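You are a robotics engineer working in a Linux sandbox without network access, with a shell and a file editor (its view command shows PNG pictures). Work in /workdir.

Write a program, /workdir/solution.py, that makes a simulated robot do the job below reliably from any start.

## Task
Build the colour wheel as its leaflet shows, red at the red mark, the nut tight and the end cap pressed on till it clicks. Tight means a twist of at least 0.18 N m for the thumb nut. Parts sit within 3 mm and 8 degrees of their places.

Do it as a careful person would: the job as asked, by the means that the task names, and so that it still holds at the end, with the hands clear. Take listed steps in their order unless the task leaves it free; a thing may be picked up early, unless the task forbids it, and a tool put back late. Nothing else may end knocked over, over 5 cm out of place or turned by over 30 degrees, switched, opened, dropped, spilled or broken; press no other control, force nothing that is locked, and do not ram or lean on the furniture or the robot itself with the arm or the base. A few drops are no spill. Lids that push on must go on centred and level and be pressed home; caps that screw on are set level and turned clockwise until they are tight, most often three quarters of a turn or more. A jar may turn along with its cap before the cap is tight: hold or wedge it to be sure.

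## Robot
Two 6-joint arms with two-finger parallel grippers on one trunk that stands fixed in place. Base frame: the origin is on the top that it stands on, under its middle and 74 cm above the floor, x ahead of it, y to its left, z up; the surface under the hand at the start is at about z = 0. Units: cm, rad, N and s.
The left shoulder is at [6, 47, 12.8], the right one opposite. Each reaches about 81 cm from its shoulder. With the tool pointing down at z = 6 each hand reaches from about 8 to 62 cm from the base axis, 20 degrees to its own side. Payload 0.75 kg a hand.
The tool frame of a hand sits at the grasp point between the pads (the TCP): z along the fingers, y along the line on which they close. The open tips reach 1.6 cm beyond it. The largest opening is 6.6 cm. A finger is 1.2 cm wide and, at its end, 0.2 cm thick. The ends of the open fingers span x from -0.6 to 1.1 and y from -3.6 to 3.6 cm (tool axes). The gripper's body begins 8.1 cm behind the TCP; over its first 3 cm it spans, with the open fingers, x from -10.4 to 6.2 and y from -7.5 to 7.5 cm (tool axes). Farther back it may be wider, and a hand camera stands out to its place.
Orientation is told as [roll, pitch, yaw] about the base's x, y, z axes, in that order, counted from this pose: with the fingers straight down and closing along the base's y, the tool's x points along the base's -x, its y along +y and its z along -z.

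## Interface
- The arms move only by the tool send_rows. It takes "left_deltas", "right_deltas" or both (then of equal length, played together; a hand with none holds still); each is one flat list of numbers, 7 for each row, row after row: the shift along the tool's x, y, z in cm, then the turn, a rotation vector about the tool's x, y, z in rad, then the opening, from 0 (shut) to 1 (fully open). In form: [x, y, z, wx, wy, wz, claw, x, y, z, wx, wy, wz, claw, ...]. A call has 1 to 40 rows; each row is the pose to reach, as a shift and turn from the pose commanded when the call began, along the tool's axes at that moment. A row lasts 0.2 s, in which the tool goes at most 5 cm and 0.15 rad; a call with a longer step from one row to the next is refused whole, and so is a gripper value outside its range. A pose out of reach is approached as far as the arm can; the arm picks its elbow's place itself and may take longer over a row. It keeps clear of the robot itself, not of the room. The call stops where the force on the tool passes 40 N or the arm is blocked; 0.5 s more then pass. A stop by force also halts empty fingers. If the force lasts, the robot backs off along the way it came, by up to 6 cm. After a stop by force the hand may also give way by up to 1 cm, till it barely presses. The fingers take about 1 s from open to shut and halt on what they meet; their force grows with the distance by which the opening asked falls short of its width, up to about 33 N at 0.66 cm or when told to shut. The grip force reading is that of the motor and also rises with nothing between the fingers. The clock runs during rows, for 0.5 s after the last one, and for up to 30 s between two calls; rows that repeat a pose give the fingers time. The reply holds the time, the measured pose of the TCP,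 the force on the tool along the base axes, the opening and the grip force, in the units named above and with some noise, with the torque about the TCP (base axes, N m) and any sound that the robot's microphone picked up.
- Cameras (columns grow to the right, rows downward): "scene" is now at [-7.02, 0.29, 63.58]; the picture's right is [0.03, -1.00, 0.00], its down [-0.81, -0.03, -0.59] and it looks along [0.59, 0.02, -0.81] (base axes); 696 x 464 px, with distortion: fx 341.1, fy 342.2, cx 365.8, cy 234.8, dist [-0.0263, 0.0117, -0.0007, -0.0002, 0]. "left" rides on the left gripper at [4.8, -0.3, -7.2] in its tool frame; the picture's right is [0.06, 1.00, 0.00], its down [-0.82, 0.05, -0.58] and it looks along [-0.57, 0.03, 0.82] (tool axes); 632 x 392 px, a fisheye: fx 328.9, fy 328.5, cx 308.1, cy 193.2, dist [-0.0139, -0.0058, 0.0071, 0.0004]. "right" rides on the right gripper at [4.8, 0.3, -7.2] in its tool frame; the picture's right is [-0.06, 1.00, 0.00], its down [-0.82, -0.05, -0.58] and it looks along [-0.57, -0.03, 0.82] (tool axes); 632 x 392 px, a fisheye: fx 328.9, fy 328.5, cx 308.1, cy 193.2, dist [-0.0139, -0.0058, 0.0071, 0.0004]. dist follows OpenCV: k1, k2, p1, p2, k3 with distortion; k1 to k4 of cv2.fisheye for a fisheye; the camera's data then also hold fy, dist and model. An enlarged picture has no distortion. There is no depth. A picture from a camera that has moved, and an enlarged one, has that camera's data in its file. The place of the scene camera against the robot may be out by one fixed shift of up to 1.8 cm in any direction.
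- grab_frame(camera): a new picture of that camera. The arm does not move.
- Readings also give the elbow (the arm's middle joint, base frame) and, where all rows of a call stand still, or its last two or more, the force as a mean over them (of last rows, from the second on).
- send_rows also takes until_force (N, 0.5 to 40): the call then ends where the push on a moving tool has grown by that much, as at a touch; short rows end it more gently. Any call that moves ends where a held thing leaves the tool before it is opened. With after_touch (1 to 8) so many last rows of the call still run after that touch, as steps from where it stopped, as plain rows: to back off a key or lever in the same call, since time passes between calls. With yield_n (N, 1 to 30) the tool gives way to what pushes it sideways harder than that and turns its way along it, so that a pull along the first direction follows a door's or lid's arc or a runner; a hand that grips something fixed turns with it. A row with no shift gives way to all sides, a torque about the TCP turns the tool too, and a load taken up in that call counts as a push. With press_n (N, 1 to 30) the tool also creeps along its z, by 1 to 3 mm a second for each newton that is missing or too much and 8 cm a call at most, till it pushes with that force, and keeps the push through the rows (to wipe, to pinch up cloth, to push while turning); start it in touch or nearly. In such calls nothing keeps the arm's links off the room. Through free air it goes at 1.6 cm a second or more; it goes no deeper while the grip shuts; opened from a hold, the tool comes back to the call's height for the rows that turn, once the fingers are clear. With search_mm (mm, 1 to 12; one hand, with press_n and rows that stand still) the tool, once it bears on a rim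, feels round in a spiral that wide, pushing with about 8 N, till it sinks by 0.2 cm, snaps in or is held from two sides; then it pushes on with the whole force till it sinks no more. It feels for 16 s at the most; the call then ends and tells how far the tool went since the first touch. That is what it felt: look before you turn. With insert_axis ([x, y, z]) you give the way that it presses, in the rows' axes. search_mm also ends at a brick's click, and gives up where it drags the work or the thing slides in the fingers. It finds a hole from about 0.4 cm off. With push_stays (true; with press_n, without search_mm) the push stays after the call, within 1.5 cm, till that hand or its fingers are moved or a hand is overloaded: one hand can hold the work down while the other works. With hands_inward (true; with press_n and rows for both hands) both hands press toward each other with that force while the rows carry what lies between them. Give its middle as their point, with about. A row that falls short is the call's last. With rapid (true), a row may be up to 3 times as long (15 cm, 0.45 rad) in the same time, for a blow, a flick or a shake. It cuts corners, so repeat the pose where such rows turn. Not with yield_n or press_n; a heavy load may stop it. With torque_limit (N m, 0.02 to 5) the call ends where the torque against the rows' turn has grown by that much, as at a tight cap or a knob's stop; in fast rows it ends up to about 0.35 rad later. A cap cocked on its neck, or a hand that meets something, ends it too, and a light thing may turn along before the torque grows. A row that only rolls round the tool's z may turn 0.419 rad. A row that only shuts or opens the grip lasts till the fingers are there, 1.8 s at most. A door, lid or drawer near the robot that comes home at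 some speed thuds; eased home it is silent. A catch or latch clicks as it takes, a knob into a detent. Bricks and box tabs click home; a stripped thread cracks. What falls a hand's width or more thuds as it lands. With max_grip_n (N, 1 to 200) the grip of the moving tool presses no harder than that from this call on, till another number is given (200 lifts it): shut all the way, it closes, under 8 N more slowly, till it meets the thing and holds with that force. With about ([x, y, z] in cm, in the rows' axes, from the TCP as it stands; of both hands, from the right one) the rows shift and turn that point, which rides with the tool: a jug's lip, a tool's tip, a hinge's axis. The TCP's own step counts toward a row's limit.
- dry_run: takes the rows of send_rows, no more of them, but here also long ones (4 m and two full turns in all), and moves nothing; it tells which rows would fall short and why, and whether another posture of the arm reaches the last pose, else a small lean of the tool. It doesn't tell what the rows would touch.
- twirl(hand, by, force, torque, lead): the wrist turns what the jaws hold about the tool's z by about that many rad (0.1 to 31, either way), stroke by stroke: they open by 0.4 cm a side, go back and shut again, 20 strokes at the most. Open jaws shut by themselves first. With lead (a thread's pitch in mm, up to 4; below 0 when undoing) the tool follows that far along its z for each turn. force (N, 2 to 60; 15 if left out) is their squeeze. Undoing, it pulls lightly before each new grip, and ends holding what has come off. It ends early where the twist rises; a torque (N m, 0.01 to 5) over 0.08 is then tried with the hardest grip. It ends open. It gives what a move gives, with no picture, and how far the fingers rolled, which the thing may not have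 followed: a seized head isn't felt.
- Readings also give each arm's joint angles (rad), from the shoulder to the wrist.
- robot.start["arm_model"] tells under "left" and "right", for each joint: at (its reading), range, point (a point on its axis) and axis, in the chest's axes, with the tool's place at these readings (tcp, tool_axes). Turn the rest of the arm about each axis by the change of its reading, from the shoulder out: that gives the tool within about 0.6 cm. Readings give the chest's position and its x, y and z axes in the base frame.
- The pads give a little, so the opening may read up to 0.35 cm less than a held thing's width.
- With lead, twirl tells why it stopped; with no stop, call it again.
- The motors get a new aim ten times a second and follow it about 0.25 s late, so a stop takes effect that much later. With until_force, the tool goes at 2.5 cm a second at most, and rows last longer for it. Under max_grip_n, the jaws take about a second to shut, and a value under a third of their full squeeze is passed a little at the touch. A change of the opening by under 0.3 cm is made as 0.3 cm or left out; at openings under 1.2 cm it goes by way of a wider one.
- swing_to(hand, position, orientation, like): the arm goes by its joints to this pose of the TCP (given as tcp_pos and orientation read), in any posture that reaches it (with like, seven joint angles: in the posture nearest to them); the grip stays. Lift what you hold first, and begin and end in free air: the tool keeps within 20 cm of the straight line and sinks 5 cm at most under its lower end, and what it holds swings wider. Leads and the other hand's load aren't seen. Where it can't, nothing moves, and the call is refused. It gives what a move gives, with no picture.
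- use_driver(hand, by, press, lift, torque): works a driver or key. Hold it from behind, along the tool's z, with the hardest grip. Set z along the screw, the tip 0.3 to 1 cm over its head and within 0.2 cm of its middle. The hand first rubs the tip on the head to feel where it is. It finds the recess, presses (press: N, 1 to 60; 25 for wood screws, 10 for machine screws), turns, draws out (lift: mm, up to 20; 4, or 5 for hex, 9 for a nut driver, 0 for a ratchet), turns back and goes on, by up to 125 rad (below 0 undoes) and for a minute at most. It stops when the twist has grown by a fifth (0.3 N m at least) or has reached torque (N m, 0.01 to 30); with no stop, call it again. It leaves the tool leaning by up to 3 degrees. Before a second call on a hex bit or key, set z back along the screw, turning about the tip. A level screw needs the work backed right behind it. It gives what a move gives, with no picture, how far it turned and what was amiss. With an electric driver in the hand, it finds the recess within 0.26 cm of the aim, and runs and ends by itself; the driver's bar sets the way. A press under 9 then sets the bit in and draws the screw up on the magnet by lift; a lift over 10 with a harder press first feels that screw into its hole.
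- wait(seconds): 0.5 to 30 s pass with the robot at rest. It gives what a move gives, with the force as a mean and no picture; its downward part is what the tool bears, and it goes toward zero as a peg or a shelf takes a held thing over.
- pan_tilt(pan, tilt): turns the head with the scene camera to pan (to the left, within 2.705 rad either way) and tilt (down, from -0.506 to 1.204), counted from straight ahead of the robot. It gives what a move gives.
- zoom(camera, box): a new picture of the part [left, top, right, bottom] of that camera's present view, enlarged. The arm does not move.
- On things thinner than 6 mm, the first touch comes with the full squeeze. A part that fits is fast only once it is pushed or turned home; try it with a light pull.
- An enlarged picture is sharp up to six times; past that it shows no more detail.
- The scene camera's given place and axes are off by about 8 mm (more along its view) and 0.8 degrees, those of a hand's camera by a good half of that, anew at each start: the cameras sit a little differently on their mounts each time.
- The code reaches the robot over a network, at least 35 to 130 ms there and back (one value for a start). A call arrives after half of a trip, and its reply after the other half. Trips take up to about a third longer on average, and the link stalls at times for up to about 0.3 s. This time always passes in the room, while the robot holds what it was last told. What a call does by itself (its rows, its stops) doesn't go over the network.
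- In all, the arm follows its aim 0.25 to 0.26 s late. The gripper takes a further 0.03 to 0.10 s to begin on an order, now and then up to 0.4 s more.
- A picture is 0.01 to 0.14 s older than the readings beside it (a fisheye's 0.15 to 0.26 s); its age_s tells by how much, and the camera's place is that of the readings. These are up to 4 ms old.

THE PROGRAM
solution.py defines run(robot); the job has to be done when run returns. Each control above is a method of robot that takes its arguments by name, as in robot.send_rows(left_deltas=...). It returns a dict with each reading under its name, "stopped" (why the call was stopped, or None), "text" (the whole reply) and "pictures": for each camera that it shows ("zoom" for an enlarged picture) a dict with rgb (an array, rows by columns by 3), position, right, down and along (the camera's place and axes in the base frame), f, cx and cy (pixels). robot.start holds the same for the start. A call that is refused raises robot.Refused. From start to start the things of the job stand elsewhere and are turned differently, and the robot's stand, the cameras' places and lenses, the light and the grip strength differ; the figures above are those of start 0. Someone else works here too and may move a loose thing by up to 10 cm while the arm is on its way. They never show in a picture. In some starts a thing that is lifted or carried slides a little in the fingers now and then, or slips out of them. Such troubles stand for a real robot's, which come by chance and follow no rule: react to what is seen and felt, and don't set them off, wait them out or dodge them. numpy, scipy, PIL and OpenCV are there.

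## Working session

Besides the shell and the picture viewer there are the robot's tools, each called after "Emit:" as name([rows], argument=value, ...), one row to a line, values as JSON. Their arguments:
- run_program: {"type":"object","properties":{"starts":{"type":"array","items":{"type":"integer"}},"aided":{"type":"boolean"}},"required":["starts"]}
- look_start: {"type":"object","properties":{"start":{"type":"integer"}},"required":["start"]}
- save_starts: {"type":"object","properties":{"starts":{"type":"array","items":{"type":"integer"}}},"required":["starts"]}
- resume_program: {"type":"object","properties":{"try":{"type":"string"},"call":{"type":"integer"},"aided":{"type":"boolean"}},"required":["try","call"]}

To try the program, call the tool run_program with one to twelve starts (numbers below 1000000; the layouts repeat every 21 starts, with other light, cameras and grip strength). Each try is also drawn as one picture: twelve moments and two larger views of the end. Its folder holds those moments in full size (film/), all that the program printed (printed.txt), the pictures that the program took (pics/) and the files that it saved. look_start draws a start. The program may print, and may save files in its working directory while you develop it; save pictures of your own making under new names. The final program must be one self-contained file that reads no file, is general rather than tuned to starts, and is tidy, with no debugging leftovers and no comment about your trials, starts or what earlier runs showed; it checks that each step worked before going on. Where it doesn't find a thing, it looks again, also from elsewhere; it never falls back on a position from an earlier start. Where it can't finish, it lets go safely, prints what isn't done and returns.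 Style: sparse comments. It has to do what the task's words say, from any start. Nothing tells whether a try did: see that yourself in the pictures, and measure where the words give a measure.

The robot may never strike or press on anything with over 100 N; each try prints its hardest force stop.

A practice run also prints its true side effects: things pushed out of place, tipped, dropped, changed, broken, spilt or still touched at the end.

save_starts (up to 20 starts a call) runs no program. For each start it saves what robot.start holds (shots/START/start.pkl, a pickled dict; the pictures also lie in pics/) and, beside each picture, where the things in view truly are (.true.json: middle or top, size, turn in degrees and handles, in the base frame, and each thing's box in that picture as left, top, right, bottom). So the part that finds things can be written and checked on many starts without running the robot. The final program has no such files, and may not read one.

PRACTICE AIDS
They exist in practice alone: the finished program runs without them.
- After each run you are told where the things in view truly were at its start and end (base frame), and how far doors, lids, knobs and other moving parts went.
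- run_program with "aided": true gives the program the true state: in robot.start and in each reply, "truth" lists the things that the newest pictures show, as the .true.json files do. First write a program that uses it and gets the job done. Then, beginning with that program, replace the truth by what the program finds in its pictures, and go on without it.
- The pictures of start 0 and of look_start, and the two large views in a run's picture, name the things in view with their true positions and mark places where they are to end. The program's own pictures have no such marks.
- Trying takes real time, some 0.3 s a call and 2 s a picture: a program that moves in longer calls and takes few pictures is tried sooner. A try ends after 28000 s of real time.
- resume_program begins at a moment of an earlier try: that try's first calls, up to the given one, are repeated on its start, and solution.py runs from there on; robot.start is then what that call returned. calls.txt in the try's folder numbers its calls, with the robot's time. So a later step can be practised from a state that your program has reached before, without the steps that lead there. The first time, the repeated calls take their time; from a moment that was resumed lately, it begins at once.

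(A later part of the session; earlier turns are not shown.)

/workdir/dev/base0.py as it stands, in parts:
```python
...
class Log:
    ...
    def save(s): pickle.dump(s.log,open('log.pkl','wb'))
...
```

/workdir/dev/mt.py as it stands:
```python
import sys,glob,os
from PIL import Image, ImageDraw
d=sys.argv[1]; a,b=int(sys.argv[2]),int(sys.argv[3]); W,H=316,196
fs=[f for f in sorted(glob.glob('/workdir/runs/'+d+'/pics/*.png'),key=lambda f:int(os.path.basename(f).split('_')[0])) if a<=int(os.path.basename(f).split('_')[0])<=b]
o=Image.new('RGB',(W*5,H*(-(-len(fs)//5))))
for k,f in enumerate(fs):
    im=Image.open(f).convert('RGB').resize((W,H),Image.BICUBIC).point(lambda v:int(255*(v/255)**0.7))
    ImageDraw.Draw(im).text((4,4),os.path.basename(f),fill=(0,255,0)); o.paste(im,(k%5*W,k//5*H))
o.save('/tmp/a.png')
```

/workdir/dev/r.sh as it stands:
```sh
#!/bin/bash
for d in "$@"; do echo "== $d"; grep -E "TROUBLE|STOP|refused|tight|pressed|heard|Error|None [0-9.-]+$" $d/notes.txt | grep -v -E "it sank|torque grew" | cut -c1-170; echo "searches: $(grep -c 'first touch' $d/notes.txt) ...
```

Emit:
run_program(starts=[118,119,120,121,122,123,124,125,126,127,128,129])

```text
start 118: the program ran to its end; ended at 1376 s after 739 calls; force stops 0; side effects: none; picture: runs/042_start118/film.png
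truly, at the start (base frame, cm): red colour block middle [18.2, -21.3, 1.2], turned -19.0 degrees; orange colour block middle [38.2, -40.4, 1.7], turned -30.0 degrees; yellow colour block middle [18.1, 26.4, 1.3], turned 3.0 degrees; green colour block middle [33.1, 27.9, 1.7], turned -5.0 degrees; teal colour block middle [33.4, -27.6, 1.7], turned 28.0 degrees; blue colour block middle [19.2, 34.5, 1.4], turned -56.0 degrees; purple colour block middle [21.5, -30.4, 1.7], turned -165.0 degrees; pink colour block middle [34.3, 41.2, 1.7], turned -35.0 degrees; white shade block middle [41.9, 22.3, 2.3], turned -96.0 degrees; grey shade block middle [49.0, -39.5, 2.3], turned -129.0 degrees; black shade block middle [43.5, 33.5, 2.3], turned -72.0 degrees; brown shade block middle [44.2, -21.0, 2.3], turned 28.0 degrees; wooden hub middle [35.0, 16.0, 2.8], turned 118.0 degrees; pointer middle [49.9, 3.1, 1.3], turned 84.0 degrees; steel collar middle [34.6, -17.0, 1.3], turned 155.0 degrees; thumb nut middle [40.8, -14.0, 1.6], turned -29.0 degrees
truly, at the end (base frame, cm): red colour block middle [39.2, -1.0, 3.5], turned -91.0 degrees; orange colour block middle [37.0, -6.1, 3.5], turned -135.0 degrees; yellow colour block middle [31.9, -8.2, 3.5], turned 179.0 degrees; green colour block middle [26.8, -5.9, 3.5], turned 134.0 degrees; teal colour block middle [24.8, -0.8, 3.5], turned 88.0 degrees; blue colour block middle [27.0, 4.2, 3.5], turned 44.0 degrees; purple colour block middle [32.1, 6.3, 3.5], turned -1.0 degrees; pink colour block middle [37.2, 4.1, 3.5], turned -46.0 degrees; white shade block middle [35.5, -1.0, 4.1], turned -91.0 degrees; grey shade block middle [32.0, -4.4, 4.1], turned 179.0 degrees; black shade block middle [28.5, -0.9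, 4.1], turned 89.0 degrees; brown shade block middle [32.1, 2.5, 4.1], turned -1.0 degrees; wooden hub middle [32.0, -1.0, 4.6], turned 159.0 degrees; pointer middle [32.0, -0.9, 6.9], turned -180.0 degrees; steel collar middle [32.0, -0.9, 7.7], turned -176.0 degrees; thumb nut middle [32.0, -0.9, 8.8], turned -109.0 degrees

start 119: the program ran to its end; ended at 1320 s after 717 calls; force stops 0; side effects: none; picture: runs/042_start119/film.png
truly, at the start (base frame, cm): red colour block middle [7.9, -24.9, 0.8], turned -82.0 degrees; orange colour block middle [33.7, -43.3, 1.7], turned 33.0 degrees; yellow colour block middle [21.0, 14.4, 1.7], turned 128.0 degrees; green colour block middle [48.9, 33.1, 1.7], turned -171.0 degrees; teal colour block middle [33.8, -32.8, 1.7], turned 84.0 degrees; blue colour block middle [10.6, 31.8, 0.8], turned -87.0 degrees; purple colour block middle [20.9, -39.6, 1.7], turned -163.0 degrees; pink colour block middle [33.5, 31.3, 1.7], turned -95.0 degrees; white shade block middle [41.5, 11.5, 2.3], turned -60.0 degrees; grey shade block middle [47.2, -40.9, 2.3], turned -169.0 degrees; black shade block middle [41.4, 30.3, 2.3], turned -86.0 degrees; brown shade block middle [41.9, -26.7, 2.3], turned -83.0 degrees; wooden hub middle [33.2, 13.1, 2.8], turned 6.0 degrees; pointer middle [49.2, -4.7, 1.3], turned -87.0 degrees; steel collar middle [35.0, -21.1, 1.3], turned 135.0 degrees; thumb nut middle [49.7, -25.2, 1.6], turned -90.0 degrees
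truly, at the end (base frame, cm): red colour block middle [39.6, -4.7, 3.5], turned -91.0 degrees; orange colour block middle [37.4, -9.7, 3.5], turned -135.0 degrees; yellow colour block middle [32.3, -11.8, 3.5], turned 179.0 degrees; green colour block middle [27.1, -9.6, 3.5], turned 135.0 degrees; teal colour block middle [25.1, -4.5, 3.5], turned 89.0 degrees; blue colour block middle [27.3, 0.5, 3.5], turned 45.0 degrees; purple colour block middle [32.4, 2.6, 3.5], turned -1.0 degrees; pink colour block middle [37.5, 0.5, 3.5], turned -46.0 degrees; white shade block middle [35.8, -4.6, 4.1], turned -91.0 degrees; grey shade block middle [32.3, -8.1, 4.1], turned 179.0 degrees; black shade block middle [28.9, -4.6, 4.1], turned 89.0 degrees; brown shade block middle [32.3, -1.1, 4.1], turned -1.0 degrees; wooden hub middle [32.3, -4.7, 4.6], turned 9.0 degrees; pointer middle [32.3, -4.6, 6.9], turned 179.0 degrees; steel collar middle [32.3, -4.7, 7.7], turned 166.0 degrees; thumb nut middle [32.3, -4.6, 8.8], turned -160.0 degrees

start 120: the program ran to its end; ended at 1493 s after 814 calls; force stops 0; side effects: none; picture: runs/042_start120/film.png
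truly, at the start (base frame, cm): red colour block middle [21.7, -29.3, 1.7], turned -40.0 degrees; orange colour block middle [36.5, -44.1, 1.7], turned -103.0 degrees; yellow colour block middle [23.8, 17.9, 1.7], turned -64.0 degrees; green colour block middle [33.5, 19.3, 1.7], turned -80.0 degrees; teal colour block middle [35.2, -32.8, 1.7], turned 26.0 degrees; blue colour block middle [6.7, 17.2, 0.8], turned 149.0 degrees; purple colour block middle [20.4, -39.5, 1.6], turned -33.0 degrees; pink colour block middle [33.5, 31.3, 1.7], turned -95.0 degrees; white shade block middle [36.2, 9.8, 2.3], turned 6.0 degrees; grey shade block middle [46.7, -34.1, 2.3], turned 2.0 degrees; black shade block middle [46.4, 35.9, 2.3], turned -125.0 degrees; brown shade block middle [47.7, -26.4, 2.3], turned -76.0 degrees; wooden hub middle [45.9, 13.7, 2.8], turned -20.0 degrees; pointer middle [49.2, -4.7, 1.3], turned -87.0 degrees; steel collar middle [39.8, -18.8, 1.3], turned 43.0 degrees; thumb nut middle [48.8, -19.1, 1.6], turned 95.0 degrees
truly, at the end (base frame, cm): red colour block middle [39.4, -4.7, 3.5], turned -91.0 degrees; orange colour block middle [37.3, -9.7, 3.5], turned -136.0 degrees; yellow colour block middle [32.2, -11.8, 3.5], turned 179.0 degrees; green colour block middle [27.0, -9.6, 3.5], turned 135.0 degrees; teal colour block middle [25.0, -4.5, 3.5], turned 89.0 degrees; blue colour block middle [27.2, 0.6, 3.5], turned 44.0 degrees; purple colour block middle [32.3, 2.7, 3.5], turned 0.0 degrees; pink colour block middle [37.4, 0.4, 3.5], turned -45.0 degrees; white shade block middle [35.7, -4.6, 4.1], turned -91.0 degrees; grey shade block middle [32.2, -8.0, 4.1], turned 179.0 degrees; black shade block middle [28.8, -4.6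, 4.1], turned 89.0 degrees; brown shade block middle [32.3, -1.1, 4.1], turned 0.0 degrees; wooden hub middle [32.2, -4.5, 4.6], turned -30.0 degrees; pointer middle [32.3, -4.6, 6.9], turned 180.0 degrees; steel collar middle [32.3, -4.6, 7.7], turned 59.0 degrees; thumb nut middle [32.2, -4.6, 8.8], turned 54.0 degrees
Trying again: the fingers did not get down beside the pointer
Trying again: a part slipped out of the right hand
Trying again: the end cap did not click

start 121: the program ran to its end; ended at 1334 s after 698 calls; force stops 0; side effects: none; picture: runs/042_start121/film.png
truly, at the start (base frame, cm): red colour block middle [13.0, -9.2, 0.8], turned -173.0 degrees; orange colour block middle [34.4, -43.5, 1.7], turned -7.0 degrees; yellow colour block middle [19.5, 11.9, 1.4], turned 158.0 degrees; green colour block middle [49.2, 25.0, 1.7], turned 89.0 degrees; teal colour block middle [33.5, -28.7, 1.7], turned -82.0 degrees; blue colour block middle [20.0, 24.2, 1.5], turned 97.0 degrees; purple colour block middle [14.5, -21.7, 0.8], turned -156.0 degrees; pink colour block middle [33.5, 31.3, 1.7], turned -95.0 degrees; white shade block middle [41.9, 17.3, 2.3], turned -96.0 degrees; grey shade block middle [48.2, -45.9, 2.3], turned -146.0 degrees; black shade block middle [45.5, 37.2, 2.3], turned 179.0 degrees; brown shade block middle [41.9, -26.7, 2.3], turned -83.0 degrees; wooden hub middle [47.8, 13.1, 2.8], turned -177.0 degrees; pointer middle [49.2, -4.7, 1.3], turned -87.0 degrees; steel collar middle [43.0, 10.0, 1.3], turned 43.0 degrees; thumb nut middle [49.7, -22.1, 1.6], turned 96.0 degrees
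truly, at the end (base frame, cm): red colour block middle [39.3, -5.3, 3.5], turned -90.0 degrees; orange colour block middle [37.1, -10.4, 3.5], turned -135.0 degrees; yellow colour block middle [32.0, -12.5, 3.5], turned -180.0 degrees; green colour block middle [26.9, -10.4, 3.5], turned 135.0 degrees; teal colour block middle [24.8, -5.3, 3.5], turned 89.0 degrees; blue colour block middle [26.9, -0.2, 3.5], turned 45.0 degrees; purple colour block middle [32.0, 1.9, 3.5], turned 0.0 degrees; pink colour block middle [37.2, -0.2, 3.5], turned -45.0 degrees; white shade block middle [35.5, -5.3, 4.1], turned -90.0 degrees; grey shade block middle [32.0, -8.8, 4.1], turned -179.0 degrees; black shade block middle [28.6, -5.3, 4.1], turned 90.0 degrees; brown shade block middle [32.0, -1.8, 4.1], turned 0.0 degrees; wooden hub middle [32.0, -5.3, 4.6], turned 156.0 degrees; pointer middle [32.1, -5.3, 6.9], turned 180.0 degrees; steel collar middle [32.1, -5.3, 7.7], turned 147.0 degrees; thumb nut middle [32.0, -5.3, 8.8], turned 20.0 degrees

start 122: the program ran to its end; ended at 1440 s after 762 calls; force stops 0; side effects: none; picture: runs/042_start122/film.png
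truly, at the start (base frame, cm): red colour block middle [8.5, -24.6, 0.8], turned 70.0 degrees; orange colour block middle [33.5, -40.7, 1.7], turned -100.0 degrees; yellow colour block middle [22.6, 18.8, 1.7], turned 11.0 degrees; green colour block middle [42.8, 27.3, 1.7], turned -77.0 degrees; teal colour block middle [33.5, -28.7, 1.7], turned -82.0 degrees; blue colour block middle [13.7, 16.4, 0.8], turned -117.0 degrees; purple colour block middle [25.5, -40.7, 1.7], turned -85.0 degrees; pink colour block middle [33.5, 31.3, 1.7], turned -95.0 degrees; white shade block middle [43.2, 15.4, 2.3], turned -18.0 degrees; grey shade block middle [49.5, -37.9, 2.3], turned 99.0 degrees; black shade block middle [44.7, 37.6, 2.3], turned -86.0 degrees; brown shade block middle [41.9, -26.7, 2.3], turned -83.0 degrees; wooden hub middle [51.7, 12.6, 2.8], turned -173.0 degrees; pointer middle [51.2, -3.2, 1.3], turned -81.0 degrees; steel collar middle [51.4, -25.6, 1.3], turned -82.0 degrees; thumb nut middle [38.8, -19.3, 1.6], turned 99.0 degrees
truly, at the end (base frame, cm): red colour block middle [39.5, -4.7, 3.5], turned -90.0 degrees; orange colour block middle [37.4, -9.8, 3.5], turned -135.0 degrees; yellow colour block middle [32.2, -12.0, 3.5], turned -180.0 degrees; green colour block middle [27.1, -9.8, 3.5], turned 135.0 degrees; teal colour block middle [25.0, -4.7, 3.5], turned 90.0 degrees; blue colour block middle [27.1, 0.4, 3.5], turned 45.0 degrees; purple colour block middle [32.3, 2.5, 3.5], turned 0.0 degrees; pink colour block middle [37.3, 0.4, 3.5], turned -45.0 degrees; white shade block middle [35.7, -4.7, 4.1], turned -90.0 degrees; grey shade block middle [32.2, -8.2, 4.1], turned -179.0 degrees; black shade block middle [28.8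, -4.7, 4.1], turned 91.0 degrees; brown shade block middle [32.3, -1.3, 4.1], turned -1.0 degrees; wooden hub middle [32.3, -4.7, 4.6], turned 121.0 degrees; pointer middle [32.2, -4.7, 6.9], turned 179.0 degrees; steel collar middle [32.2, -4.8, 7.7], turned -114.0 degrees; thumb nut middle [32.3, -4.7, 8.8], turned 102.0 degrees
Trying again: a part slipped out of the right hand
Trying again: a part slipped out of the right hand
Trying again: the blue block slid in the fingers
Trying again: the brown block is not where it was

start 123: the program ran to its end; ended at 1450 s after 748 calls; force stops 0; side effects: none; picture: runs/042_start123/film.png
truly, at the start (base frame, cm): red colour block middle [7.2, -11.5, 0.8], turned 118.0 degrees; orange colour block middle [34.0, -45.6, 1.7], turned -118.0 degrees; yellow colour block middle [10.8, 24.2, 0.8], turned 151.0 degrees; green colour block middle [48.6, 32.4, 1.7], turned 173.0 degrees; teal colour block middle [33.5, -28.7, 1.7], turned -82.0 degrees; blue colour block middle [25.8, 20.1, 1.7], turned 68.0 degrees; purple colour block middle [9.4, -25.6, 0.8], turned -138.0 degrees; pink colour block middle [34.7, 30.0, 1.7], turned 180.0 degrees; white shade block middle [49.2, -8.0, 2.3], turned -171.0 degrees; grey shade block middle [44.9, -44.1, 2.3], turned -41.0 degrees; black shade block middle [33.0, 21.1, 2.3], turned -88.0 degrees; brown shade block middle [40.0, -24.0, 2.3], turned -89.0 degrees; wooden hub middle [44.7, 16.9, 2.8], turned 174.0 degrees; pointer middle [36.5, 10.7, 1.3], turned 0.0 degrees; steel collar middle [45.8, -20.1, 1.3], turned -83.0 degrees; thumb nut middle [50.6, -23.1, 1.6], turned 112.0 degrees
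truly, at the end (base frame, cm): red colour block middle [39.5, -4.6, 3.5], turned -91.0 degrees; orange colour block middle [37.3, -9.7, 3.5], turned -136.0 degrees; yellow colour block middle [32.2, -11.8, 3.5], turned 180.0 degrees; green colour block middle [27.1, -9.7, 3.5], turned 134.0 degrees; teal colour block middle [25.0, -4.6, 3.5], turned 90.0 degrees; blue colour block middle [27.1, 0.6, 3.5], turned 45.0 degrees; purple colour block middle [32.3, 2.7, 3.5], turned 0.0 degrees; pink colour block middle [37.4, 0.5, 3.5], turned -45.0 degrees; white shade block middle [35.7, -4.6, 4.1], turned -90.0 degrees; grey shade block middle [32.2, -8.0, 4.1], turned -180.0 degrees; black shade block middle [28.8, -4.6, 4.1], turned 90.0 degrees; brown shade block middle [32.2, -1.1, 4.1], turned -1.0 degrees; wooden hub middle [32.3, -4.6, 4.6], turned 158.0 degrees; pointer middle [32.2, -4.6, 6.9], turned -180.0 degrees; steel collar middle [32.2, -4.6, 7.7], turned -118.0 degrees; thumb nut middle [32.2, -4.6, 8.8], turned 55.0 degrees

start 124: the program ran to its end; ended at 1054 s after 597 calls; force stops 0; side effects: none; picture: runs/042_start124/film.png
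truly, at the start (base frame, cm): red colour block middle [5.4, -16.5, 0.8], turned 122.0 degrees; orange colour block middle [36.5, -39.1, 1.7], turned -11.0 degrees; yellow colour block middle [21.5, 15.8, 1.7], turned -65.0 degrees; green colour block middle [44.5, 39.1, 1.4], turned 21.0 degrees; teal colour block middle [33.5, -28.7, 1.7], turned -82.0 degrees; blue colour block middle [17.9, 28.8, 0.8], turned -71.0 degrees; purple colour block middle [19.8, -40.7, 1.4], turned -129.0 degrees; pink colour block middle [35.5, 38.4, 1.5], turned -85.0 degrees; white shade block middle [35.0, 14.1, 2.3], turned -132.0 degrees; grey shade block middle [46.2, -41.8, 2.3], turned -124.0 degrees; black shade block middle [46.3, 25.9, 2.3], turned -68.0 degrees; brown shade block middle [41.9, -26.7, 2.3], turned -83.0 degrees; wooden hub middle [44.2, 12.0, 2.8], turned 75.0 degrees; pointer middle [49.2, -4.7, 1.3], turned -87.0 degrees; steel collar middle [45.6, -17.5, 1.3], turned -162.0 degrees; thumb nut middle [49.3, -22.8, 1.6], turned 51.0 degrees
truly, at the end (base frame, cm): red colour block middle [39.5, -4.5, 3.5], turned -90.0 degrees; orange colour block middle [37.3, -9.7, 3.5], turned -135.0 degrees; yellow colour block middle [32.3, -11.8, 3.5], turned -180.0 degrees; green colour block middle [27.1, -9.7, 3.5], turned 135.0 degrees; teal colour block middle [25.0, -4.6, 3.5], turned 90.0 degrees; blue colour block middle [27.1, 0.6, 3.5], turned 46.0 degrees; purple colour block middle [13.3, -36.2, 2.2], turned -38.0 degrees; pink colour block middle [35.5, 38.4, 1.5], turned -85.0 degrees; white shade block middle [35.0, 14.1, 2.3], turned -132.0 degrees; grey shade block middle [46.2, -41.8, 2.3], turned -124.0 degrees; black shade block middle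 [46.3, 25.9, 2.3], turned -68.0 degrees; brown shade block middle [41.9, -26.7, 2.3], turned -83.0 degrees; wooden hub middle [44.2, 12.0, 2.8], turned 75.0 degrees; pointer middle [49.2, -4.7, 1.3], turned -87.0 degrees; steel collar middle [45.6, -17.5, 1.3], turned -162.0 degrees; thumb nut middle [49.3, -22.8, 1.6], turned 51.0 degrees
Trying again: the red block slid in the fingers
Trying again: the orange block is not where it was
Trying again: the left hand can't reach its goal
Trying again: the fingers did not get down beside the blue block
Trying again: a part slipped out of the right hand
Trying again: a part slipped out of the right hand
Trying again: no hand can bring the purple block to its place
Trying again: no hand can bring the purple block to its place
Trying again: the purple block was not found
Trying again: no hand can bring the purple block to its place
Trying again: no hand can bring the purple block to its place
Trying again: the purple block was not found
Trying again: no hand can bring the purple block to its place
Trying again: no hand can bring the purple block to its place
Trying again: the purple block was not found
Trying again: no hand can bring the purple block to its place
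Trying again: no hand can bring the purple block to its place
Trying again: the purple block was not found
Trying again: no hand can bring the purple block to its place
Trying again: no hand can bring the purple block to its place

start 125: the program ran to its end; ended at 1414 s after 745 calls; force stops 0; side effects: none; picture: runs/042_start125/film.png
truly, at the start (base frame, cm): red colour block middle [26.4, -30.1, 1.7], turned -101.0 degrees; orange colour block middle [39.0, -43.2, 1.7], turned -157.0 degrees; yellow colour block middle [4.7, 13.4, 0.8], turned -166.0 degrees; green colour block middle [33.5, 19.3, 1.7], turned -80.0 degrees; teal colour block middle [33.5, -28.7, 1.7], turned -82.0 degrees; blue colour block middle [3.9, 22.3, 0.8], turned 172.0 degrees; purple colour block middle [9.8, -24.2, 0.8], turned 123.0 degrees; pink colour block middle [33.5, 31.3, 1.7], turned -95.0 degrees; white shade block middle [39.1, 10.7, 2.3], turned 6.0 degrees; grey shade block middle [49.6, -32.5, 2.3], turned -8.0 degrees; black shade block middle [45.4, 27.0, 2.3], turned 88.0 degrees; brown shade block middle [41.9, -26.7, 2.3], turned -83.0 degrees; wooden hub middle [50.9, 7.8, 2.8], turned -17.0 degrees; pointer middle [47.9, -9.3, 1.3], turned 110.0 degrees; steel collar middle [42.1, -19.7, 1.3], turned -92.0 degrees; thumb nut middle [49.7, -25.2, 1.6], turned -90.0 degrees
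truly, at the end (base frame, cm): red colour block middle [39.9, -4.1, 3.5], turned -90.0 degrees; orange colour block middle [37.8, -9.2, 3.5], turned -136.0 degrees; yellow colour block middle [32.6, -11.3, 3.5], turned 180.0 degrees; green colour block middle [27.5, -9.2, 3.5], turned 135.0 degrees; teal colour block middle [25.4, -4.0, 3.5], turned 89.0 degrees; blue colour block middle [27.6, 1.1, 3.5], turned 45.0 degrees; purple colour block middle [32.7, 3.2, 3.5], turned 0.0 degrees; pink colour block middle [37.9, 1.0, 3.5], turned -45.0 degrees; white shade block middle [36.1, -4.1, 4.1], turned -90.0 degrees; grey shade block middle [32.7, -7.5, 4.1], turned 180.0 degrees; black shade block middle [29.2, -4.0, 4.1], turned 90.0 degrees; brown shade block middle [32.7, -0.6, 4.1], turned 0.0 degrees; wooden hub middle [32.7, -4.0, 4.6], turned -27.0 degrees; pointer middle [32.7, -4.0, 6.9], turned 180.0 degrees; steel collar middle [32.6, -4.0, 7.7], turned -64.0 degrees; thumb nut middle [32.7, -4.1, 8.8], turned -147.0 degrees
Trying again: the fingers did not get down beside the pointer

start 126: the program ran to its end; ended at 1314 s after 721 calls; force stops 0; side effects: none; picture: runs/042_start126/film.png
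truly, at the start (base frame, cm): red colour block middle [21.7, -15.4, 1.7], turned -22.0 degrees; orange colour block middle [34.1, -38.0, 1.7], turned -107.0 degrees; yellow colour block middle [14.7, 8.2, 0.8], turned -122.0 degrees; green colour block middle [36.3, 23.0, 1.7], turned -90.0 degrees; teal colour block middle [33.5, -23.7, 1.7], turned -82.0 degrees; blue colour block middle [17.9, 36.0, 1.2], turned -56.0 degrees; purple colour block middle [21.0, -32.5, 1.7], turned 53.0 degrees; pink colour block middle [48.9, 34.6, 1.7], turned -9.0 degrees; white shade block middle [41.9, 22.3, 2.3], turned -96.0 degrees; grey shade block middle [43.4, -39.1, 2.3], turned 50.0 degrees; black shade block middle [35.2, 41.2, 2.3], turned 90.0 degrees; brown shade block middle [41.1, -17.3, 2.3], turned -84.0 degrees; wooden hub middle [48.7, 14.8, 2.8], turned -90.0 degrees; pointer middle [49.0, 2.5, 1.3], turned 96.0 degrees; steel collar middle [46.8, -12.3, 1.3], turned -180.0 degrees; thumb nut middle [49.7, -20.2, 1.6], turned -90.0 degrees
truly, at the end (base frame, cm): red colour block middle [39.3, -0.4, 3.5], turned -90.0 degrees; orange colour block middle [37.2, -5.5, 3.5], turned -135.0 degrees; yellow colour block middle [32.1, -7.6, 3.5], turned 180.0 degrees; green colour block middle [27.0, -5.5, 3.5], turned 135.0 degrees; teal colour block middle [24.9, -0.4, 3.5], turned 90.0 degrees; blue colour block middle [26.9, 4.8, 3.5], turned 45.0 degrees; purple colour block middle [32.1, 6.9, 3.5], turned 0.0 degrees; pink colour block middle [37.2, 4.8, 3.5], turned -45.0 degrees; white shade block middle [35.6, -0.4, 4.1], turned -90.0 degrees; grey shade block middle [32.1, -3.8, 4.1], turned 180.0 degrees; black shade block middle [28.6, -0.4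, 4.1], turned 90.0 degrees; brown shade block middle [32.1, 3.0, 4.1], turned 0.0 degrees; wooden hub middle [32.1, -0.4, 4.6], turned 30.0 degrees; pointer middle [32.1, -0.3, 6.9], turned -180.0 degrees; steel collar middle [32.0, -0.4, 7.7], turned 75.0 degrees; thumb nut middle [32.1, -0.4, 8.8], turned 122.0 degrees
Trying again: the white block is not where it was

start 127: the program ran to its end; ended at 1362 s after 724 calls; force stops 0; side effects: none; picture: runs/042_start127/film.png
truly, at the start (base frame, cm): red colour block middle [13.9, -8.6, 0.8], turned -101.0 degrees; orange colour block middle [33.2, -44.5, 1.7], turned -17.0 degrees; yellow colour block middle [18.5, 16.8, 1.3], turned 1.0 degrees; green colour block middle [45.2, 35.9, 1.7], turned -16.0 degrees; teal colour block middle [33.5, -28.7, 1.7], turned -82.0 degrees; blue colour block middle [12.7, 2.3, 0.8], turned 67.0 degrees; purple colour block middle [21.7, -38.4, 1.7], turned -131.0 degrees; pink colour block middle [33.6, 37.9, 1.7], turned 144.0 degrees; white shade block middle [41.9, 17.3, 2.3], turned -96.0 degrees; grey shade block middle [48.9, -37.6, 2.3], turned 146.0 degrees; black shade block middle [43.4, 27.6, 2.3], turned 48.0 degrees; brown shade block middle [41.9, -26.7, 2.3], turned -83.0 degrees; wooden hub middle [34.4, -19.7, 2.8], turned 152.0 degrees; pointer middle [46.6, -6.6, 1.3], turned 98.0 degrees; steel collar middle [51.6, -13.6, 1.3], turned -165.0 degrees; thumb nut middle [49.7, -25.2, 1.6], turned -90.0 degrees
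truly, at the end (base frame, cm): red colour block middle [38.8, -6.0, 3.5], turned -91.0 degrees; orange colour block middle [36.7, -11.1, 3.5], turned -136.0 degrees; yellow colour block middle [31.5, -13.2, 3.5], turned 179.0 degrees; green colour block middle [26.4, -11.0, 3.5], turned 134.0 degrees; teal colour block middle [24.3, -5.8, 3.5], turned 89.0 degrees; blue colour block middle [26.5, -0.7, 3.5], turned 44.0 degrees; purple colour block middle [31.7, 1.3, 3.5], turned -1.0 degrees; pink colour block middle [36.7, -0.9, 3.5], turned -46.0 degrees; white shade block middle [35.0, -5.9, 4.1], turned -91.0 degrees; grey shade block middle [31.5, -9.4, 4.1], turned 179.0 degrees; black shade block middle [28.1, -5.9, 4.1], turned 89.0 degrees; brown shade block middle [31.6, -2.5, 4.1], turned 0.0 degrees; wooden hub middle [31.6, -6.0, 4.6], turned 178.0 degrees; pointer middle [31.6, -5.9, 6.9], turned -1.0 degrees; steel collar middle [31.6, -5.9, 7.7], turned 166.0 degrees; thumb nut middle [31.6, -5.9, 8.8], turned -146.0 degrees

start 128: the program ran to its end; ended at 1539 s after 830 calls; force stops 0; side effects: none; picture: runs/042_start128/film.png
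truly, at the start (base frame, cm): red colour block middle [19.4, -24.8, 1.4], turned -110.0 degrees; orange colour block middle [33.7, -46.9, 1.7], turned 9.0 degrees; yellow colour block middle [5.4, 13.2, 0.8], turned 22.0 degrees; green colour block middle [33.2, 27.8, 1.7], turned -85.0 degrees; teal colour block middle [33.5, -28.7, 1.7], turned -82.0 degrees; blue colour block middle [2.8, 28.9, 0.8], turned -90.0 degrees; purple colour block middle [19.8, -37.8, 1.4], turned -108.0 degrees; pink colour block middle [49.0, 28.3, 1.7], turned -119.0 degrees; white shade block middle [41.9, 17.3, 2.3], turned -96.0 degrees; grey shade block middle [45.8, -32.0, 2.3], turned 159.0 degrees; black shade block middle [38.7, 39.5, 1.9], turned -142.0 degrees; brown shade block middle [41.0, -21.2, 2.3], turned 116.0 degrees; wooden hub middle [32.5, 17.7, 2.8], turned -90.0 degrees; pointer middle [49.9, -7.7, 1.3], turned -72.0 degrees; steel collar middle [49.2, -18.2, 1.3], turned -90.0 degrees; thumb nut middle [50.1, -23.0, 1.6], turned 142.0 degrees
truly, at the end (base frame, cm): red colour block middle [39.1, -5.3, 3.5], turned -90.0 degrees; orange colour block middle [37.0, -10.3, 3.5], turned -135.0 degrees; yellow colour block middle [31.9, -12.5, 3.5], turned -179.0 degrees; green colour block middle [26.8, -10.4, 3.5], turned 136.0 degrees; teal colour block middle [24.6, -5.3, 3.5], turned 90.0 degrees; blue colour block middle [26.7, -0.2, 3.5], turned 46.0 degrees; purple colour block middle [31.9, 2.0, 3.5], turned 0.0 degrees; pink colour block middle [37.0, -0.1, 3.5], turned -45.0 degrees; white shade block middle [35.4, -5.2, 4.1], turned -90.0 degrees; grey shade block middle [31.9, -8.7, 4.1], turned -180.0 degrees; black shade block middle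 [28.4, -5.3, 4.1], turned 91.0 degrees; brown shade block middle [31.9, -1.8, 4.1], turned 0.0 degrees; wooden hub middle [31.9, -5.2, 4.6], turned -95.0 degrees; pointer middle [31.9, -5.3, 6.9], turned -180.0 degrees; steel collar middle [31.9, -5.3, 7.7], turned -119.0 degrees; thumb nut middle [31.9, -5.2, 8.8], turned 87.0 degrees
Trying again: the end cap slid in the fingers

start 129: the program ran to its end; ended at 1489 s after 813 calls; force stops 0; side effects: none; picture: runs/042_start129/film.png
truly, at the start (base frame, cm): red colour block middle [18.9, -26.9, 1.3], turned 52.0 degrees; orange colour block middle [33.5, -40.7, 1.7], turned -100.0 degrees; yellow colour block middle [10.6, 3.9, 0.8], turned 59.0 degrees; green colour block middle [49.5, 30.4, 1.7], turned 12.0 degrees; teal colour block middle [33.5, -28.7, 1.7], turned -82.0 degrees; blue colour block middle [22.9, 29.7, 1.7], turned -71.0 degrees; purple colour block middle [25.5, -40.7, 1.7], turned -85.0 degrees; pink colour block middle [40.5, 37.5, 1.7], turned 67.0 degrees; white shade block middle [41.9, 17.3, 2.3], turned -96.0 degrees; grey shade block middle [43.5, -36.8, 2.3], turned -62.0 degrees; black shade block middle [33.7, 19.8, 2.3], turned 151.0 degrees; brown shade block middle [41.9, -26.7, 2.3], turned -83.0 degrees; wooden hub middle [49.4, 13.8, 2.8], turned 66.0 degrees; pointer middle [49.2, -4.7, 1.3], turned -87.0 degrees; steel collar middle [50.6, 6.2, 1.3], turned 93.0 degrees; thumb nut middle [50.5, -15.7, 1.6], turned -95.0 degrees
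truly, at the end (base frame, cm): red colour block middle [39.7, -4.4, 3.5], turned -91.0 degrees; orange colour block middle [37.5, -9.6, 3.5], turned -136.0 degrees; yellow colour block middle [32.3, -11.6, 3.5], turned 179.0 degrees; green colour block middle [27.3, -9.4, 3.5], turned 134.0 degrees; teal colour block middle [25.2, -4.3, 3.5], turned 88.0 degrees; blue colour block middle [27.4, 0.8, 3.5], turned 44.0 degrees; purple colour block middle [32.5, 2.9, 3.5], turned -1.0 degrees; pink colour block middle [37.6, 0.7, 3.5], turned -46.0 degrees; white shade block middle [35.9, -4.4, 4.1], turned -91.0 degrees; grey shade block middle [32.4, -7.8, 4.1], turned 179.0 degrees; black shade block middle [28.9, -4.4, 4.1], turned 89.0 degrees; brown shade block middle [32.5, -1.0, 4.1], turned 0.0 degrees; wooden hub middle [32.4, -4.3, 4.6], turned 11.0 degrees; pointer middle [32.4, -4.4, 6.9], turned 179.0 degrees; steel collar middle [32.4, -4.4, 7.7], turned 31.0 degrees; thumb nut middle [32.4, -4.4, 8.8], turned -155.0 degrees
Trying again: the end cap is not where it was
```

```bash
cd /workdir/dev; ./r.sh ../runs/042* | cut -c1-130 | grep -v -E "heard|pressed|searches" | head -90; grep -n "CHECKPOINT 5" ../runs/042_start124/notes.txt
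```

```text
== ../runs/042_start118
#330 STOP stopped in row 2 (right hand): the force on the tool changed by as much as was asked; the commanded pose now lies on the
#470 STOP stopped in row 3 (left hand): the force on the tool changed by as much as was asked; the commanded pose now lies on the 
#695 tight [0.0, -0.07, 0.05, 0.26, 0.36] 0.12 [0.04 0.1  0.09]
== ../runs/042_start119
#671 tight [0.0, -0.14, -0.03, 0.18, 0.25, 0.32] 0.12 [ 0.05 -0.03  0.13]
== ../runs/042_start120
#257 plan purple block 30.21 right [ 2.4  -3.09  1.95 -8.49 24.84 37.09] [-11.43 -34.7   -1.95   4.08 -17.39 -31.08] [ -9.97 -28.9
#268 plan purple block 31.59 right [ 2.4  -3.09  1.95 -8.49 24.84 37.09] [-11.4  -34.73  -2.     4.   -17.61 -30.99] [ -9.96 -28.9
#530 TROUBLE the fingers did not get down beside the pointer
#598 STOP stopped in row 13 (right hand): the held thing left the tool; the commanded pose is now the measured one
#598 TROUBLE a part slipped out of the right hand
#723 tight [0.0, 0.1, 0.07, 0.0, 0.07, 0.21, 0.34, 0.41] 0.09 [-0.11  0.09  0.04]
#798 TROUBLE the end cap did not click
== ../runs/042_start121
#645 tight [0.0, -0.05, -0.02, 0.24, 0.32, 0.47] 0.1 [0.11 0.05 0.17]
== ../runs/042_start122
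#51 STOP stopped in row 11 (right hand): the held thing left the tool; the commanded pose is now the measured one
#51 TROUBLE a part slipped out of the right hand
#75 STOP stopped in row 4 (right hand): the held thing left the tool; the commanded pose is now the measured one
#75 TROUBLE a part slipped out of the right hand
#257 TROUBLE the blue block slid in the fingers
#452 TROUBLE the brown block is not where it was
#520 plan pointer 30.46 right [  2.57  -1.96   2.21 -10.03 -24.46 -43.81] [19.07  1.51 -1.88  0.35 -0.84 99.94] [ 14.5   -1.84  -1
#530 plan pointer 30.67 right [  2.57  -1.96   2.21 -10.03 -24.46 -43.81] [19.08  1.51 -1.88  0.65 -0.48 99.95] [ 14.5   -1.84  -1
#719 tight [0.0, 0.03, -0.03, -0.07, 0.0, 0.3, 0.4] 0.11 [0.04 0.2  0.29]
== ../runs/042_start123
#354 STOP stopped in row 1 (right hand): the force on the tool changed by as much as was asked; the commanded pose now lies on the
#517 STOP stopped in row 2 (left hand): the force on the tool changed by as much as was asked; the commanded pose now lies on the 
#702 tight [0.0, -0.02, -0.02, -0.03, -0.1, 0.23, 0.25, 0.4] 0.1 [0.08 0.11 0.34]
== ../runs/042_start124
#71 TROUBLE the red block slid in the fingers
#108 TROUBLE the orange block is not where it was
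#214 TROUBLE the left hand can't reach its goal
#287 TROUBLE the fingers did not get down beside the blue block
#350 STOP stopped in row 5 (right hand): the held thing left the tool; the commanded pose is now the measured one
#350 TROUBLE a part slipped out of the right hand
#377 STOP stopped in row 7 (right hand): the held thing left the tool; the commanded pose is now the measured one
#377 TROUBLE a part slipped out of the right hand
#389 TROUBLE no hand can bring the purple block to its place
#399 TROUBLE no hand can bring the purple block to its place
#427 TROUBLE the purple block was not found
#437 TROUBLE no hand can bring the purple block to its place
#447 TROUBLE no hand can bring the purple block to its place
#477 TROUBLE the purple block was not found
#487 TROUBLE no hand can bring the purple block to its place
#497 TROUBLE no hand can bring the purple block to its place
#527 TROUBLE the purple block was not found
#537 TROUBLE no hand can bring the purple block to its place
#547 TROUBLE no hand can bring the purple block to its place
#577 TROUBLE the purple block was not found
#587 TROUBLE no hand can bring the purple block to its place
#597 TROUBLE no hand can bring the purple block to its place
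== ../runs/042_start125
#382 STOP stopped in row 2 (right hand): the force on the tool changed by as much as was asked; the commanded pose now lies on the
#486 TROUBLE the fingers did not get down beside the pointer
#663 tight [0.0, 0.34, 0.35] 0.12 [-0.    0.04  0.02]
== ../runs/042_start126
#304 TROUBLE the white block is not where it was
#644 tight [0.0, 0.12, 0.28, 0.31] 0.1 [ 0.05 -0.01  0.03]
== ../runs/042_start127
#677 tight [0.0, 0.07, 0.33, 0.3] 0.11 [0.01 0.03 0.06]
== ../runs/042_start128
#202 plan blue block 28.19 left [  1.77  -3.7    2.18 -32.93 -29.   -93.1 ] [-29.24  33.66  -2.74  -0.07  -0.33 -89.96] [-23.5   3
#212 plan blue block 28.21 left [  1.77  -3.7    2.18 -32.93 -29.   -93.1 ] [-29.24  33.66  -2.74  -0.07  -0.37 -89.96] [-23.5   3
#704 tight [0.0, 0.31, 0.33] 0.11 [0.01 0.02 0.03]
#757 TROUBLE the end cap slid in the fingers
== ../runs/042_start129
#365 STOP stopped in row 2 (right hand): the force on the tool changed by as much as was asked; the commanded pose now lies on the
#465 STOP stopped in row 2 (right hand): the force on the tool changed by as much as was asked; the commanded pose now lies on the
#737 tight [0.0, 0.15, 0.23, 0.26, 0.39] 0.1 [ 0.04  0.07 -0.  ]
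#746 TROUBLE the end cap is not where it was
241:#332 CHECKPOINT 5
```

```bash
cd /workdir/dev; awk '/CHECKPOINT 5/{f=1} f' ../runs/042_start124/notes.txt | grep -v -E "miss|stops so far|hardest" | head -70 | cut -c1-190
```

```text
#332 CHECKPOINT 5
#332 way [0, 4, 1] [0, 0] 3
#336 plan purple block 21.53 right [ -0.68   0.     1.92 -31.34   0.   177.25] [ -12.04  -36.22   -2.04   16.23   -8.74 -129.56] [-0.    7.44  0.   -0.   -0.    0.  ] fit -0.12
#336 way [0, 1] [0] 1
#339 found purple block 0.97 [ -12.03  -36.09   -1.98   15.89   -7.28 -129.64]
#342 close [ -12.05  -36.1    -1.99   15.15   -7.5  -129.65] 0.96 0.98
#346 at grip [-0.04  0.02 -0.02  0.11  0.22  0.34] -0.8
#347 width 3.94 22.6
#348 way [0, 7, 35, 1] [0, 0, 1] 115
#350 STOP stopped in row 5 (right hand): the held thing left the tool; the commanded pose is now the measured one
#350 TROUBLE a part slipped out of the right hand
#353 way [0, 1] [0] 1
#356 follow [ 0.06  0.22  0.03  0.16 -0.23  0.22] 0.85
#362 found purple block 0.98 [ -13.29  -34.89   -2.18   11.68   -7.47 -120.23]
#364 plan purple block 24.81 right [  -2.4    -0.35    1.88   37.41    4.13 -163.44] [ -13.29  -34.89   -2.18   11.68   -7.47 -120.23] [ -6.  -26.   -1.8   0.    0.   90. ] set_down 0.88
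#364 way [0, 1] [2] 1
#367 found purple block 0.98 [ -13.28  -34.79   -2.2    12.16   -5.49 -120.09]
#370 close [ -13.29  -34.78   -2.19   12.21   -4.79 -120.29] 0.92 0.99
#373 at grip [-0.03  0.05 -0.01  0.23 -0.06  0.11] 2.6
#374 width 3.92 21.8
#375 way [0, 7, 19, 1] [0, 3, 0] 59
#377 STOP stopped in row 7 (right hand): the held thing left the tool; the commanded pose is now the measured one
#377 TROUBLE a part slipped out of the right hand
#380 way [0, 1] [0] 1
#383 follow [ 0.04  0.22  0.06  0.14 -0.21  0.19] 0.86
#389 found purple block 0.8 [-19.25 -32.28  -0.49  36.59 105.52 106.04]
#389 TROUBLE no hand can bring the purple block to its place
#390 way [0, 1] [0] 1
#393 follow [ 0.05  0.22  0.05  0.16 -0.17  0.22] 0.86
#399 found purple block 0.81 [-19.25 -32.29  -0.5   36.58 105.52 106.03]
#399 TROUBLE no hand can bring the purple block to its place
#400 way [0, 1] [0] 1
#403 follow [ 0.04  0.23  0.05  0.15 -0.15  0.21] 0.85
#409 found purple block 0.0 [ 16.16 -30.82   0.51  71.13  70.48  67.59]
#410 found purple block 0.0 None
#410 way [0, 1] [0] 1
#413 wheel [ 0.03  0.2  -0.04  0.09  0.07  0.07] 0.86 362
#413 found purple block 0.0 None
#413 on wheel purple block [-0.12 -0.08  0.18  1.84 -0.08  0.65] 0.6 0.0
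#413 way [0, 1] [0] 1
#416 found purple block 0.0 None
#416 way [0, 1] [0] 1
#419 found purple block 0.0 None
#419 way [0, 1] [0] 1
#421 way [0, 1] [0] 1
#424 found purple block 0.0 None
#424 way [0, 1] [0] 1
#427 found purple block 0.0 None
#427 TROUBLE the purple block was not found
#428 way [0, 1] [0] 1
#431 follow [ 0.05  0.22  0.04  0.19 -0.19  0.2 ] 0.85
#437 found purple block 0.8 [-19.25 -32.28  -0.5   36.61 105.51 106.06]
#437 TROUBLE no hand can bring the purple block to its place
#438 way [0, 1] [0] 1
#441 follow [ 0.05  0.22  0.05  0.17 -0.17  0.21] 0.86
#447 found purple block 0.8 [-19.25 -32.29  -0.5   36.57 105.52 106.  ]
#447 TROUBLE no hand can bring the purple block to its place
#448 way [0, 1] [0] 1
#451 follow [ 0.04  0.23  0.05  0.12 -0.13  0.2 ] 0.86
#457 found purple block 0.0 [ 16.15 -30.89   0.5   71.2   72.1   66.57]
#458 found purple block 0.0 None
#458 way [0, 1] [0] 1
#460 way [0, 1] [0] 1
#463 wheel [ 0.03  0.19 -0.04  0.13  0.02  0.07] 0.85 370
#463 found purple block 0.0 None
#463 on wheel purple block [-0.05 -0.07  0.18  1.64 -0.22 -0.77] 0.54 0.0
#463 way [0, 1] [0] 1
#466 found purple block 0.0 None
#466 way [0, 1] [0] 1
#469 found purple block 0.0 None
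```

```bash
cd /workdir/dev; ls ../runs/042_start124/pics/*.png | xargs -n1 basename | sort -n | awk -F_ '$1>355 && $1<430' | tr '\n' ' '; python mt.py 042_start124 355 425
```

```text
364_left.png 373_left.png 381_right.png 384_right.png 398_scene.png 399_zoom.png 400_zoom.png 401_zoom.png 402_zoom.png 403_zoom.png 404_zoom.png 409_right.png 412_right.png 426_scene.png 427_zoom.png 428_zoom.png 429_zoom.png 
```

View /tmp/a.png

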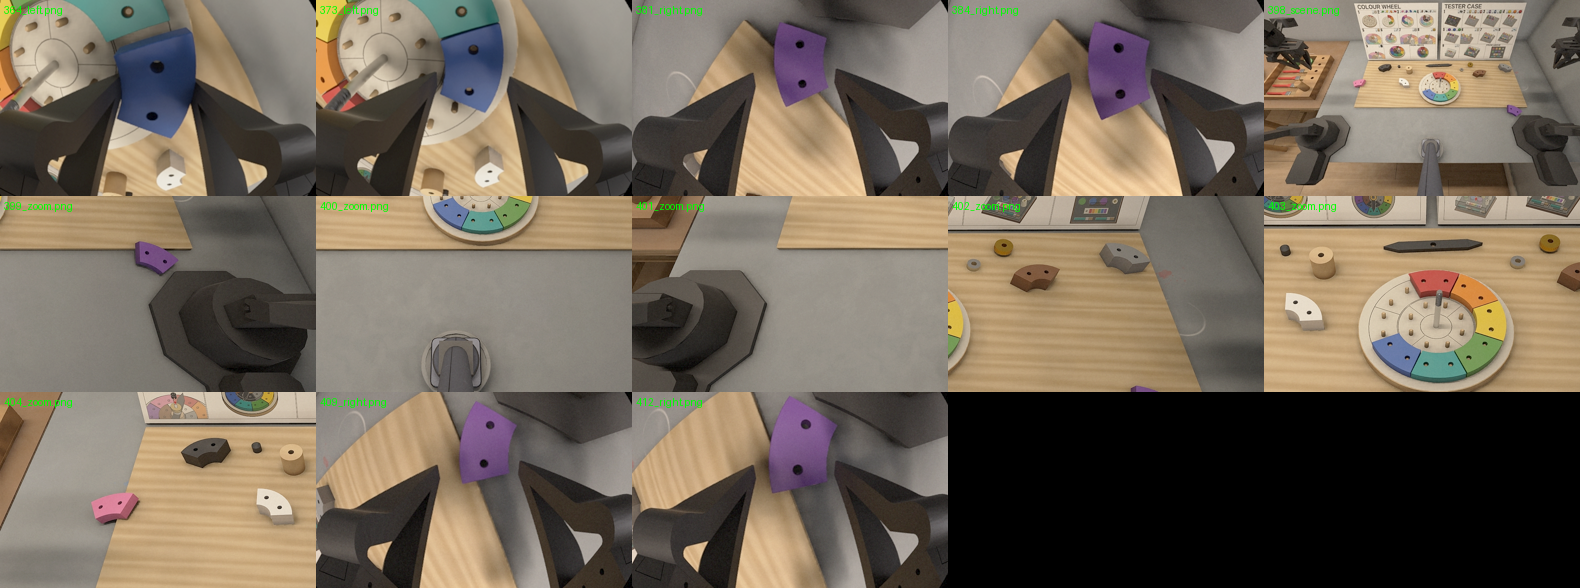

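```bash
cd /workdir/dev; python - <<'E'
from PIL import Image
a=Image.open('/workdir/runs/042_start124/pics/427_zoom.png').convert('RGB').point(lambda v:int(255*(v/255)**0.6))
a.resize((a.width*2,a.height*2),Image.BICUBIC).save('/tmp/a.png')
E
for f in ../runs/0{24,25,26,31,39,42}*/notes.txt; do grep -B6 "left the tool" $f | grep -E "plan|way|width|left the tool" | cut -c1-130 | sed "s|^|$(basename $(dirname $f)) |" | grep -E "left the tool|width" ; done | head -60
```

```text
024_start9 #718 STOP stopped in row 5 (right hand): the held thing left the tool; the commanded pose is now the measured one
025_start12 #49 width 3.92 32.8
025_start12 #52 STOP stopped in row 22 (right hand): the held thing left the tool; the commanded pose is now the measured one
025_start15 #464 width 3.16 29.1
025_start15 #465 STOP stopped in row 4 (right hand): the held thing left the tool; the commanded pose is now the measured one
025_start15 #570 width 2.01 28.9
025_start15 #573 STOP stopped in row 9 (right hand): the held thing left the tool; the commanded pose is now the measured one
026_start16 #286 width 3.14 32.5
026_start16 #289 STOP stopped in row 7 (left hand): the held thing left the tool; the commanded pose is now the measured one
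026_start19 #360 width 3.16 33.4
026_start19 #363 STOP stopped in row 6 (left hand): the held thing left the tool; the commanded pose is now the measured one
026_start19 #468 width 3.13 33.0
026_start19 #469 STOP stopped in row 4 (left hand): the held thing left the tool; the commanded pose is now the measured one
039_start55 #165 width 3.94 22.5
039_start55 #166 STOP stopped in row 4 (right hand): the held thing left the tool; the commanded pose is now the measured one
039_start55 #328 width 3.16 22.4
039_start55 #331 STOP stopped in row 13 (right hand): the held thing left the tool; the commanded pose is now the measured one
042_start120 #595 width 2.89 33.0
042_start120 #598 STOP stopped in row 13 (right hand): the held thing left the tool; the commanded pose is now the measured one
042_start122 #48 width 4.03 28.8
042_start122 #51 STOP stopped in row 11 (right hand): the held thing left the tool; the commanded pose is now the measured one
042_start122 #74 width 3.92 29.3
042_start122 #75 STOP stopped in row 4 (right hand): the held thing left the tool; the commanded pose is now the measured one
042_start124 #347 width 3.94 22.6
042_start124 #350 STOP stopped in row 5 (right hand): the held thing left the tool; the commanded pose is now the measured one
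042_start124 #374 width 3.92 21.8
042_start124 #377 STOP stopped in row 7 (right hand): the held thing left the tool; the commanded pose is now the measured one
```

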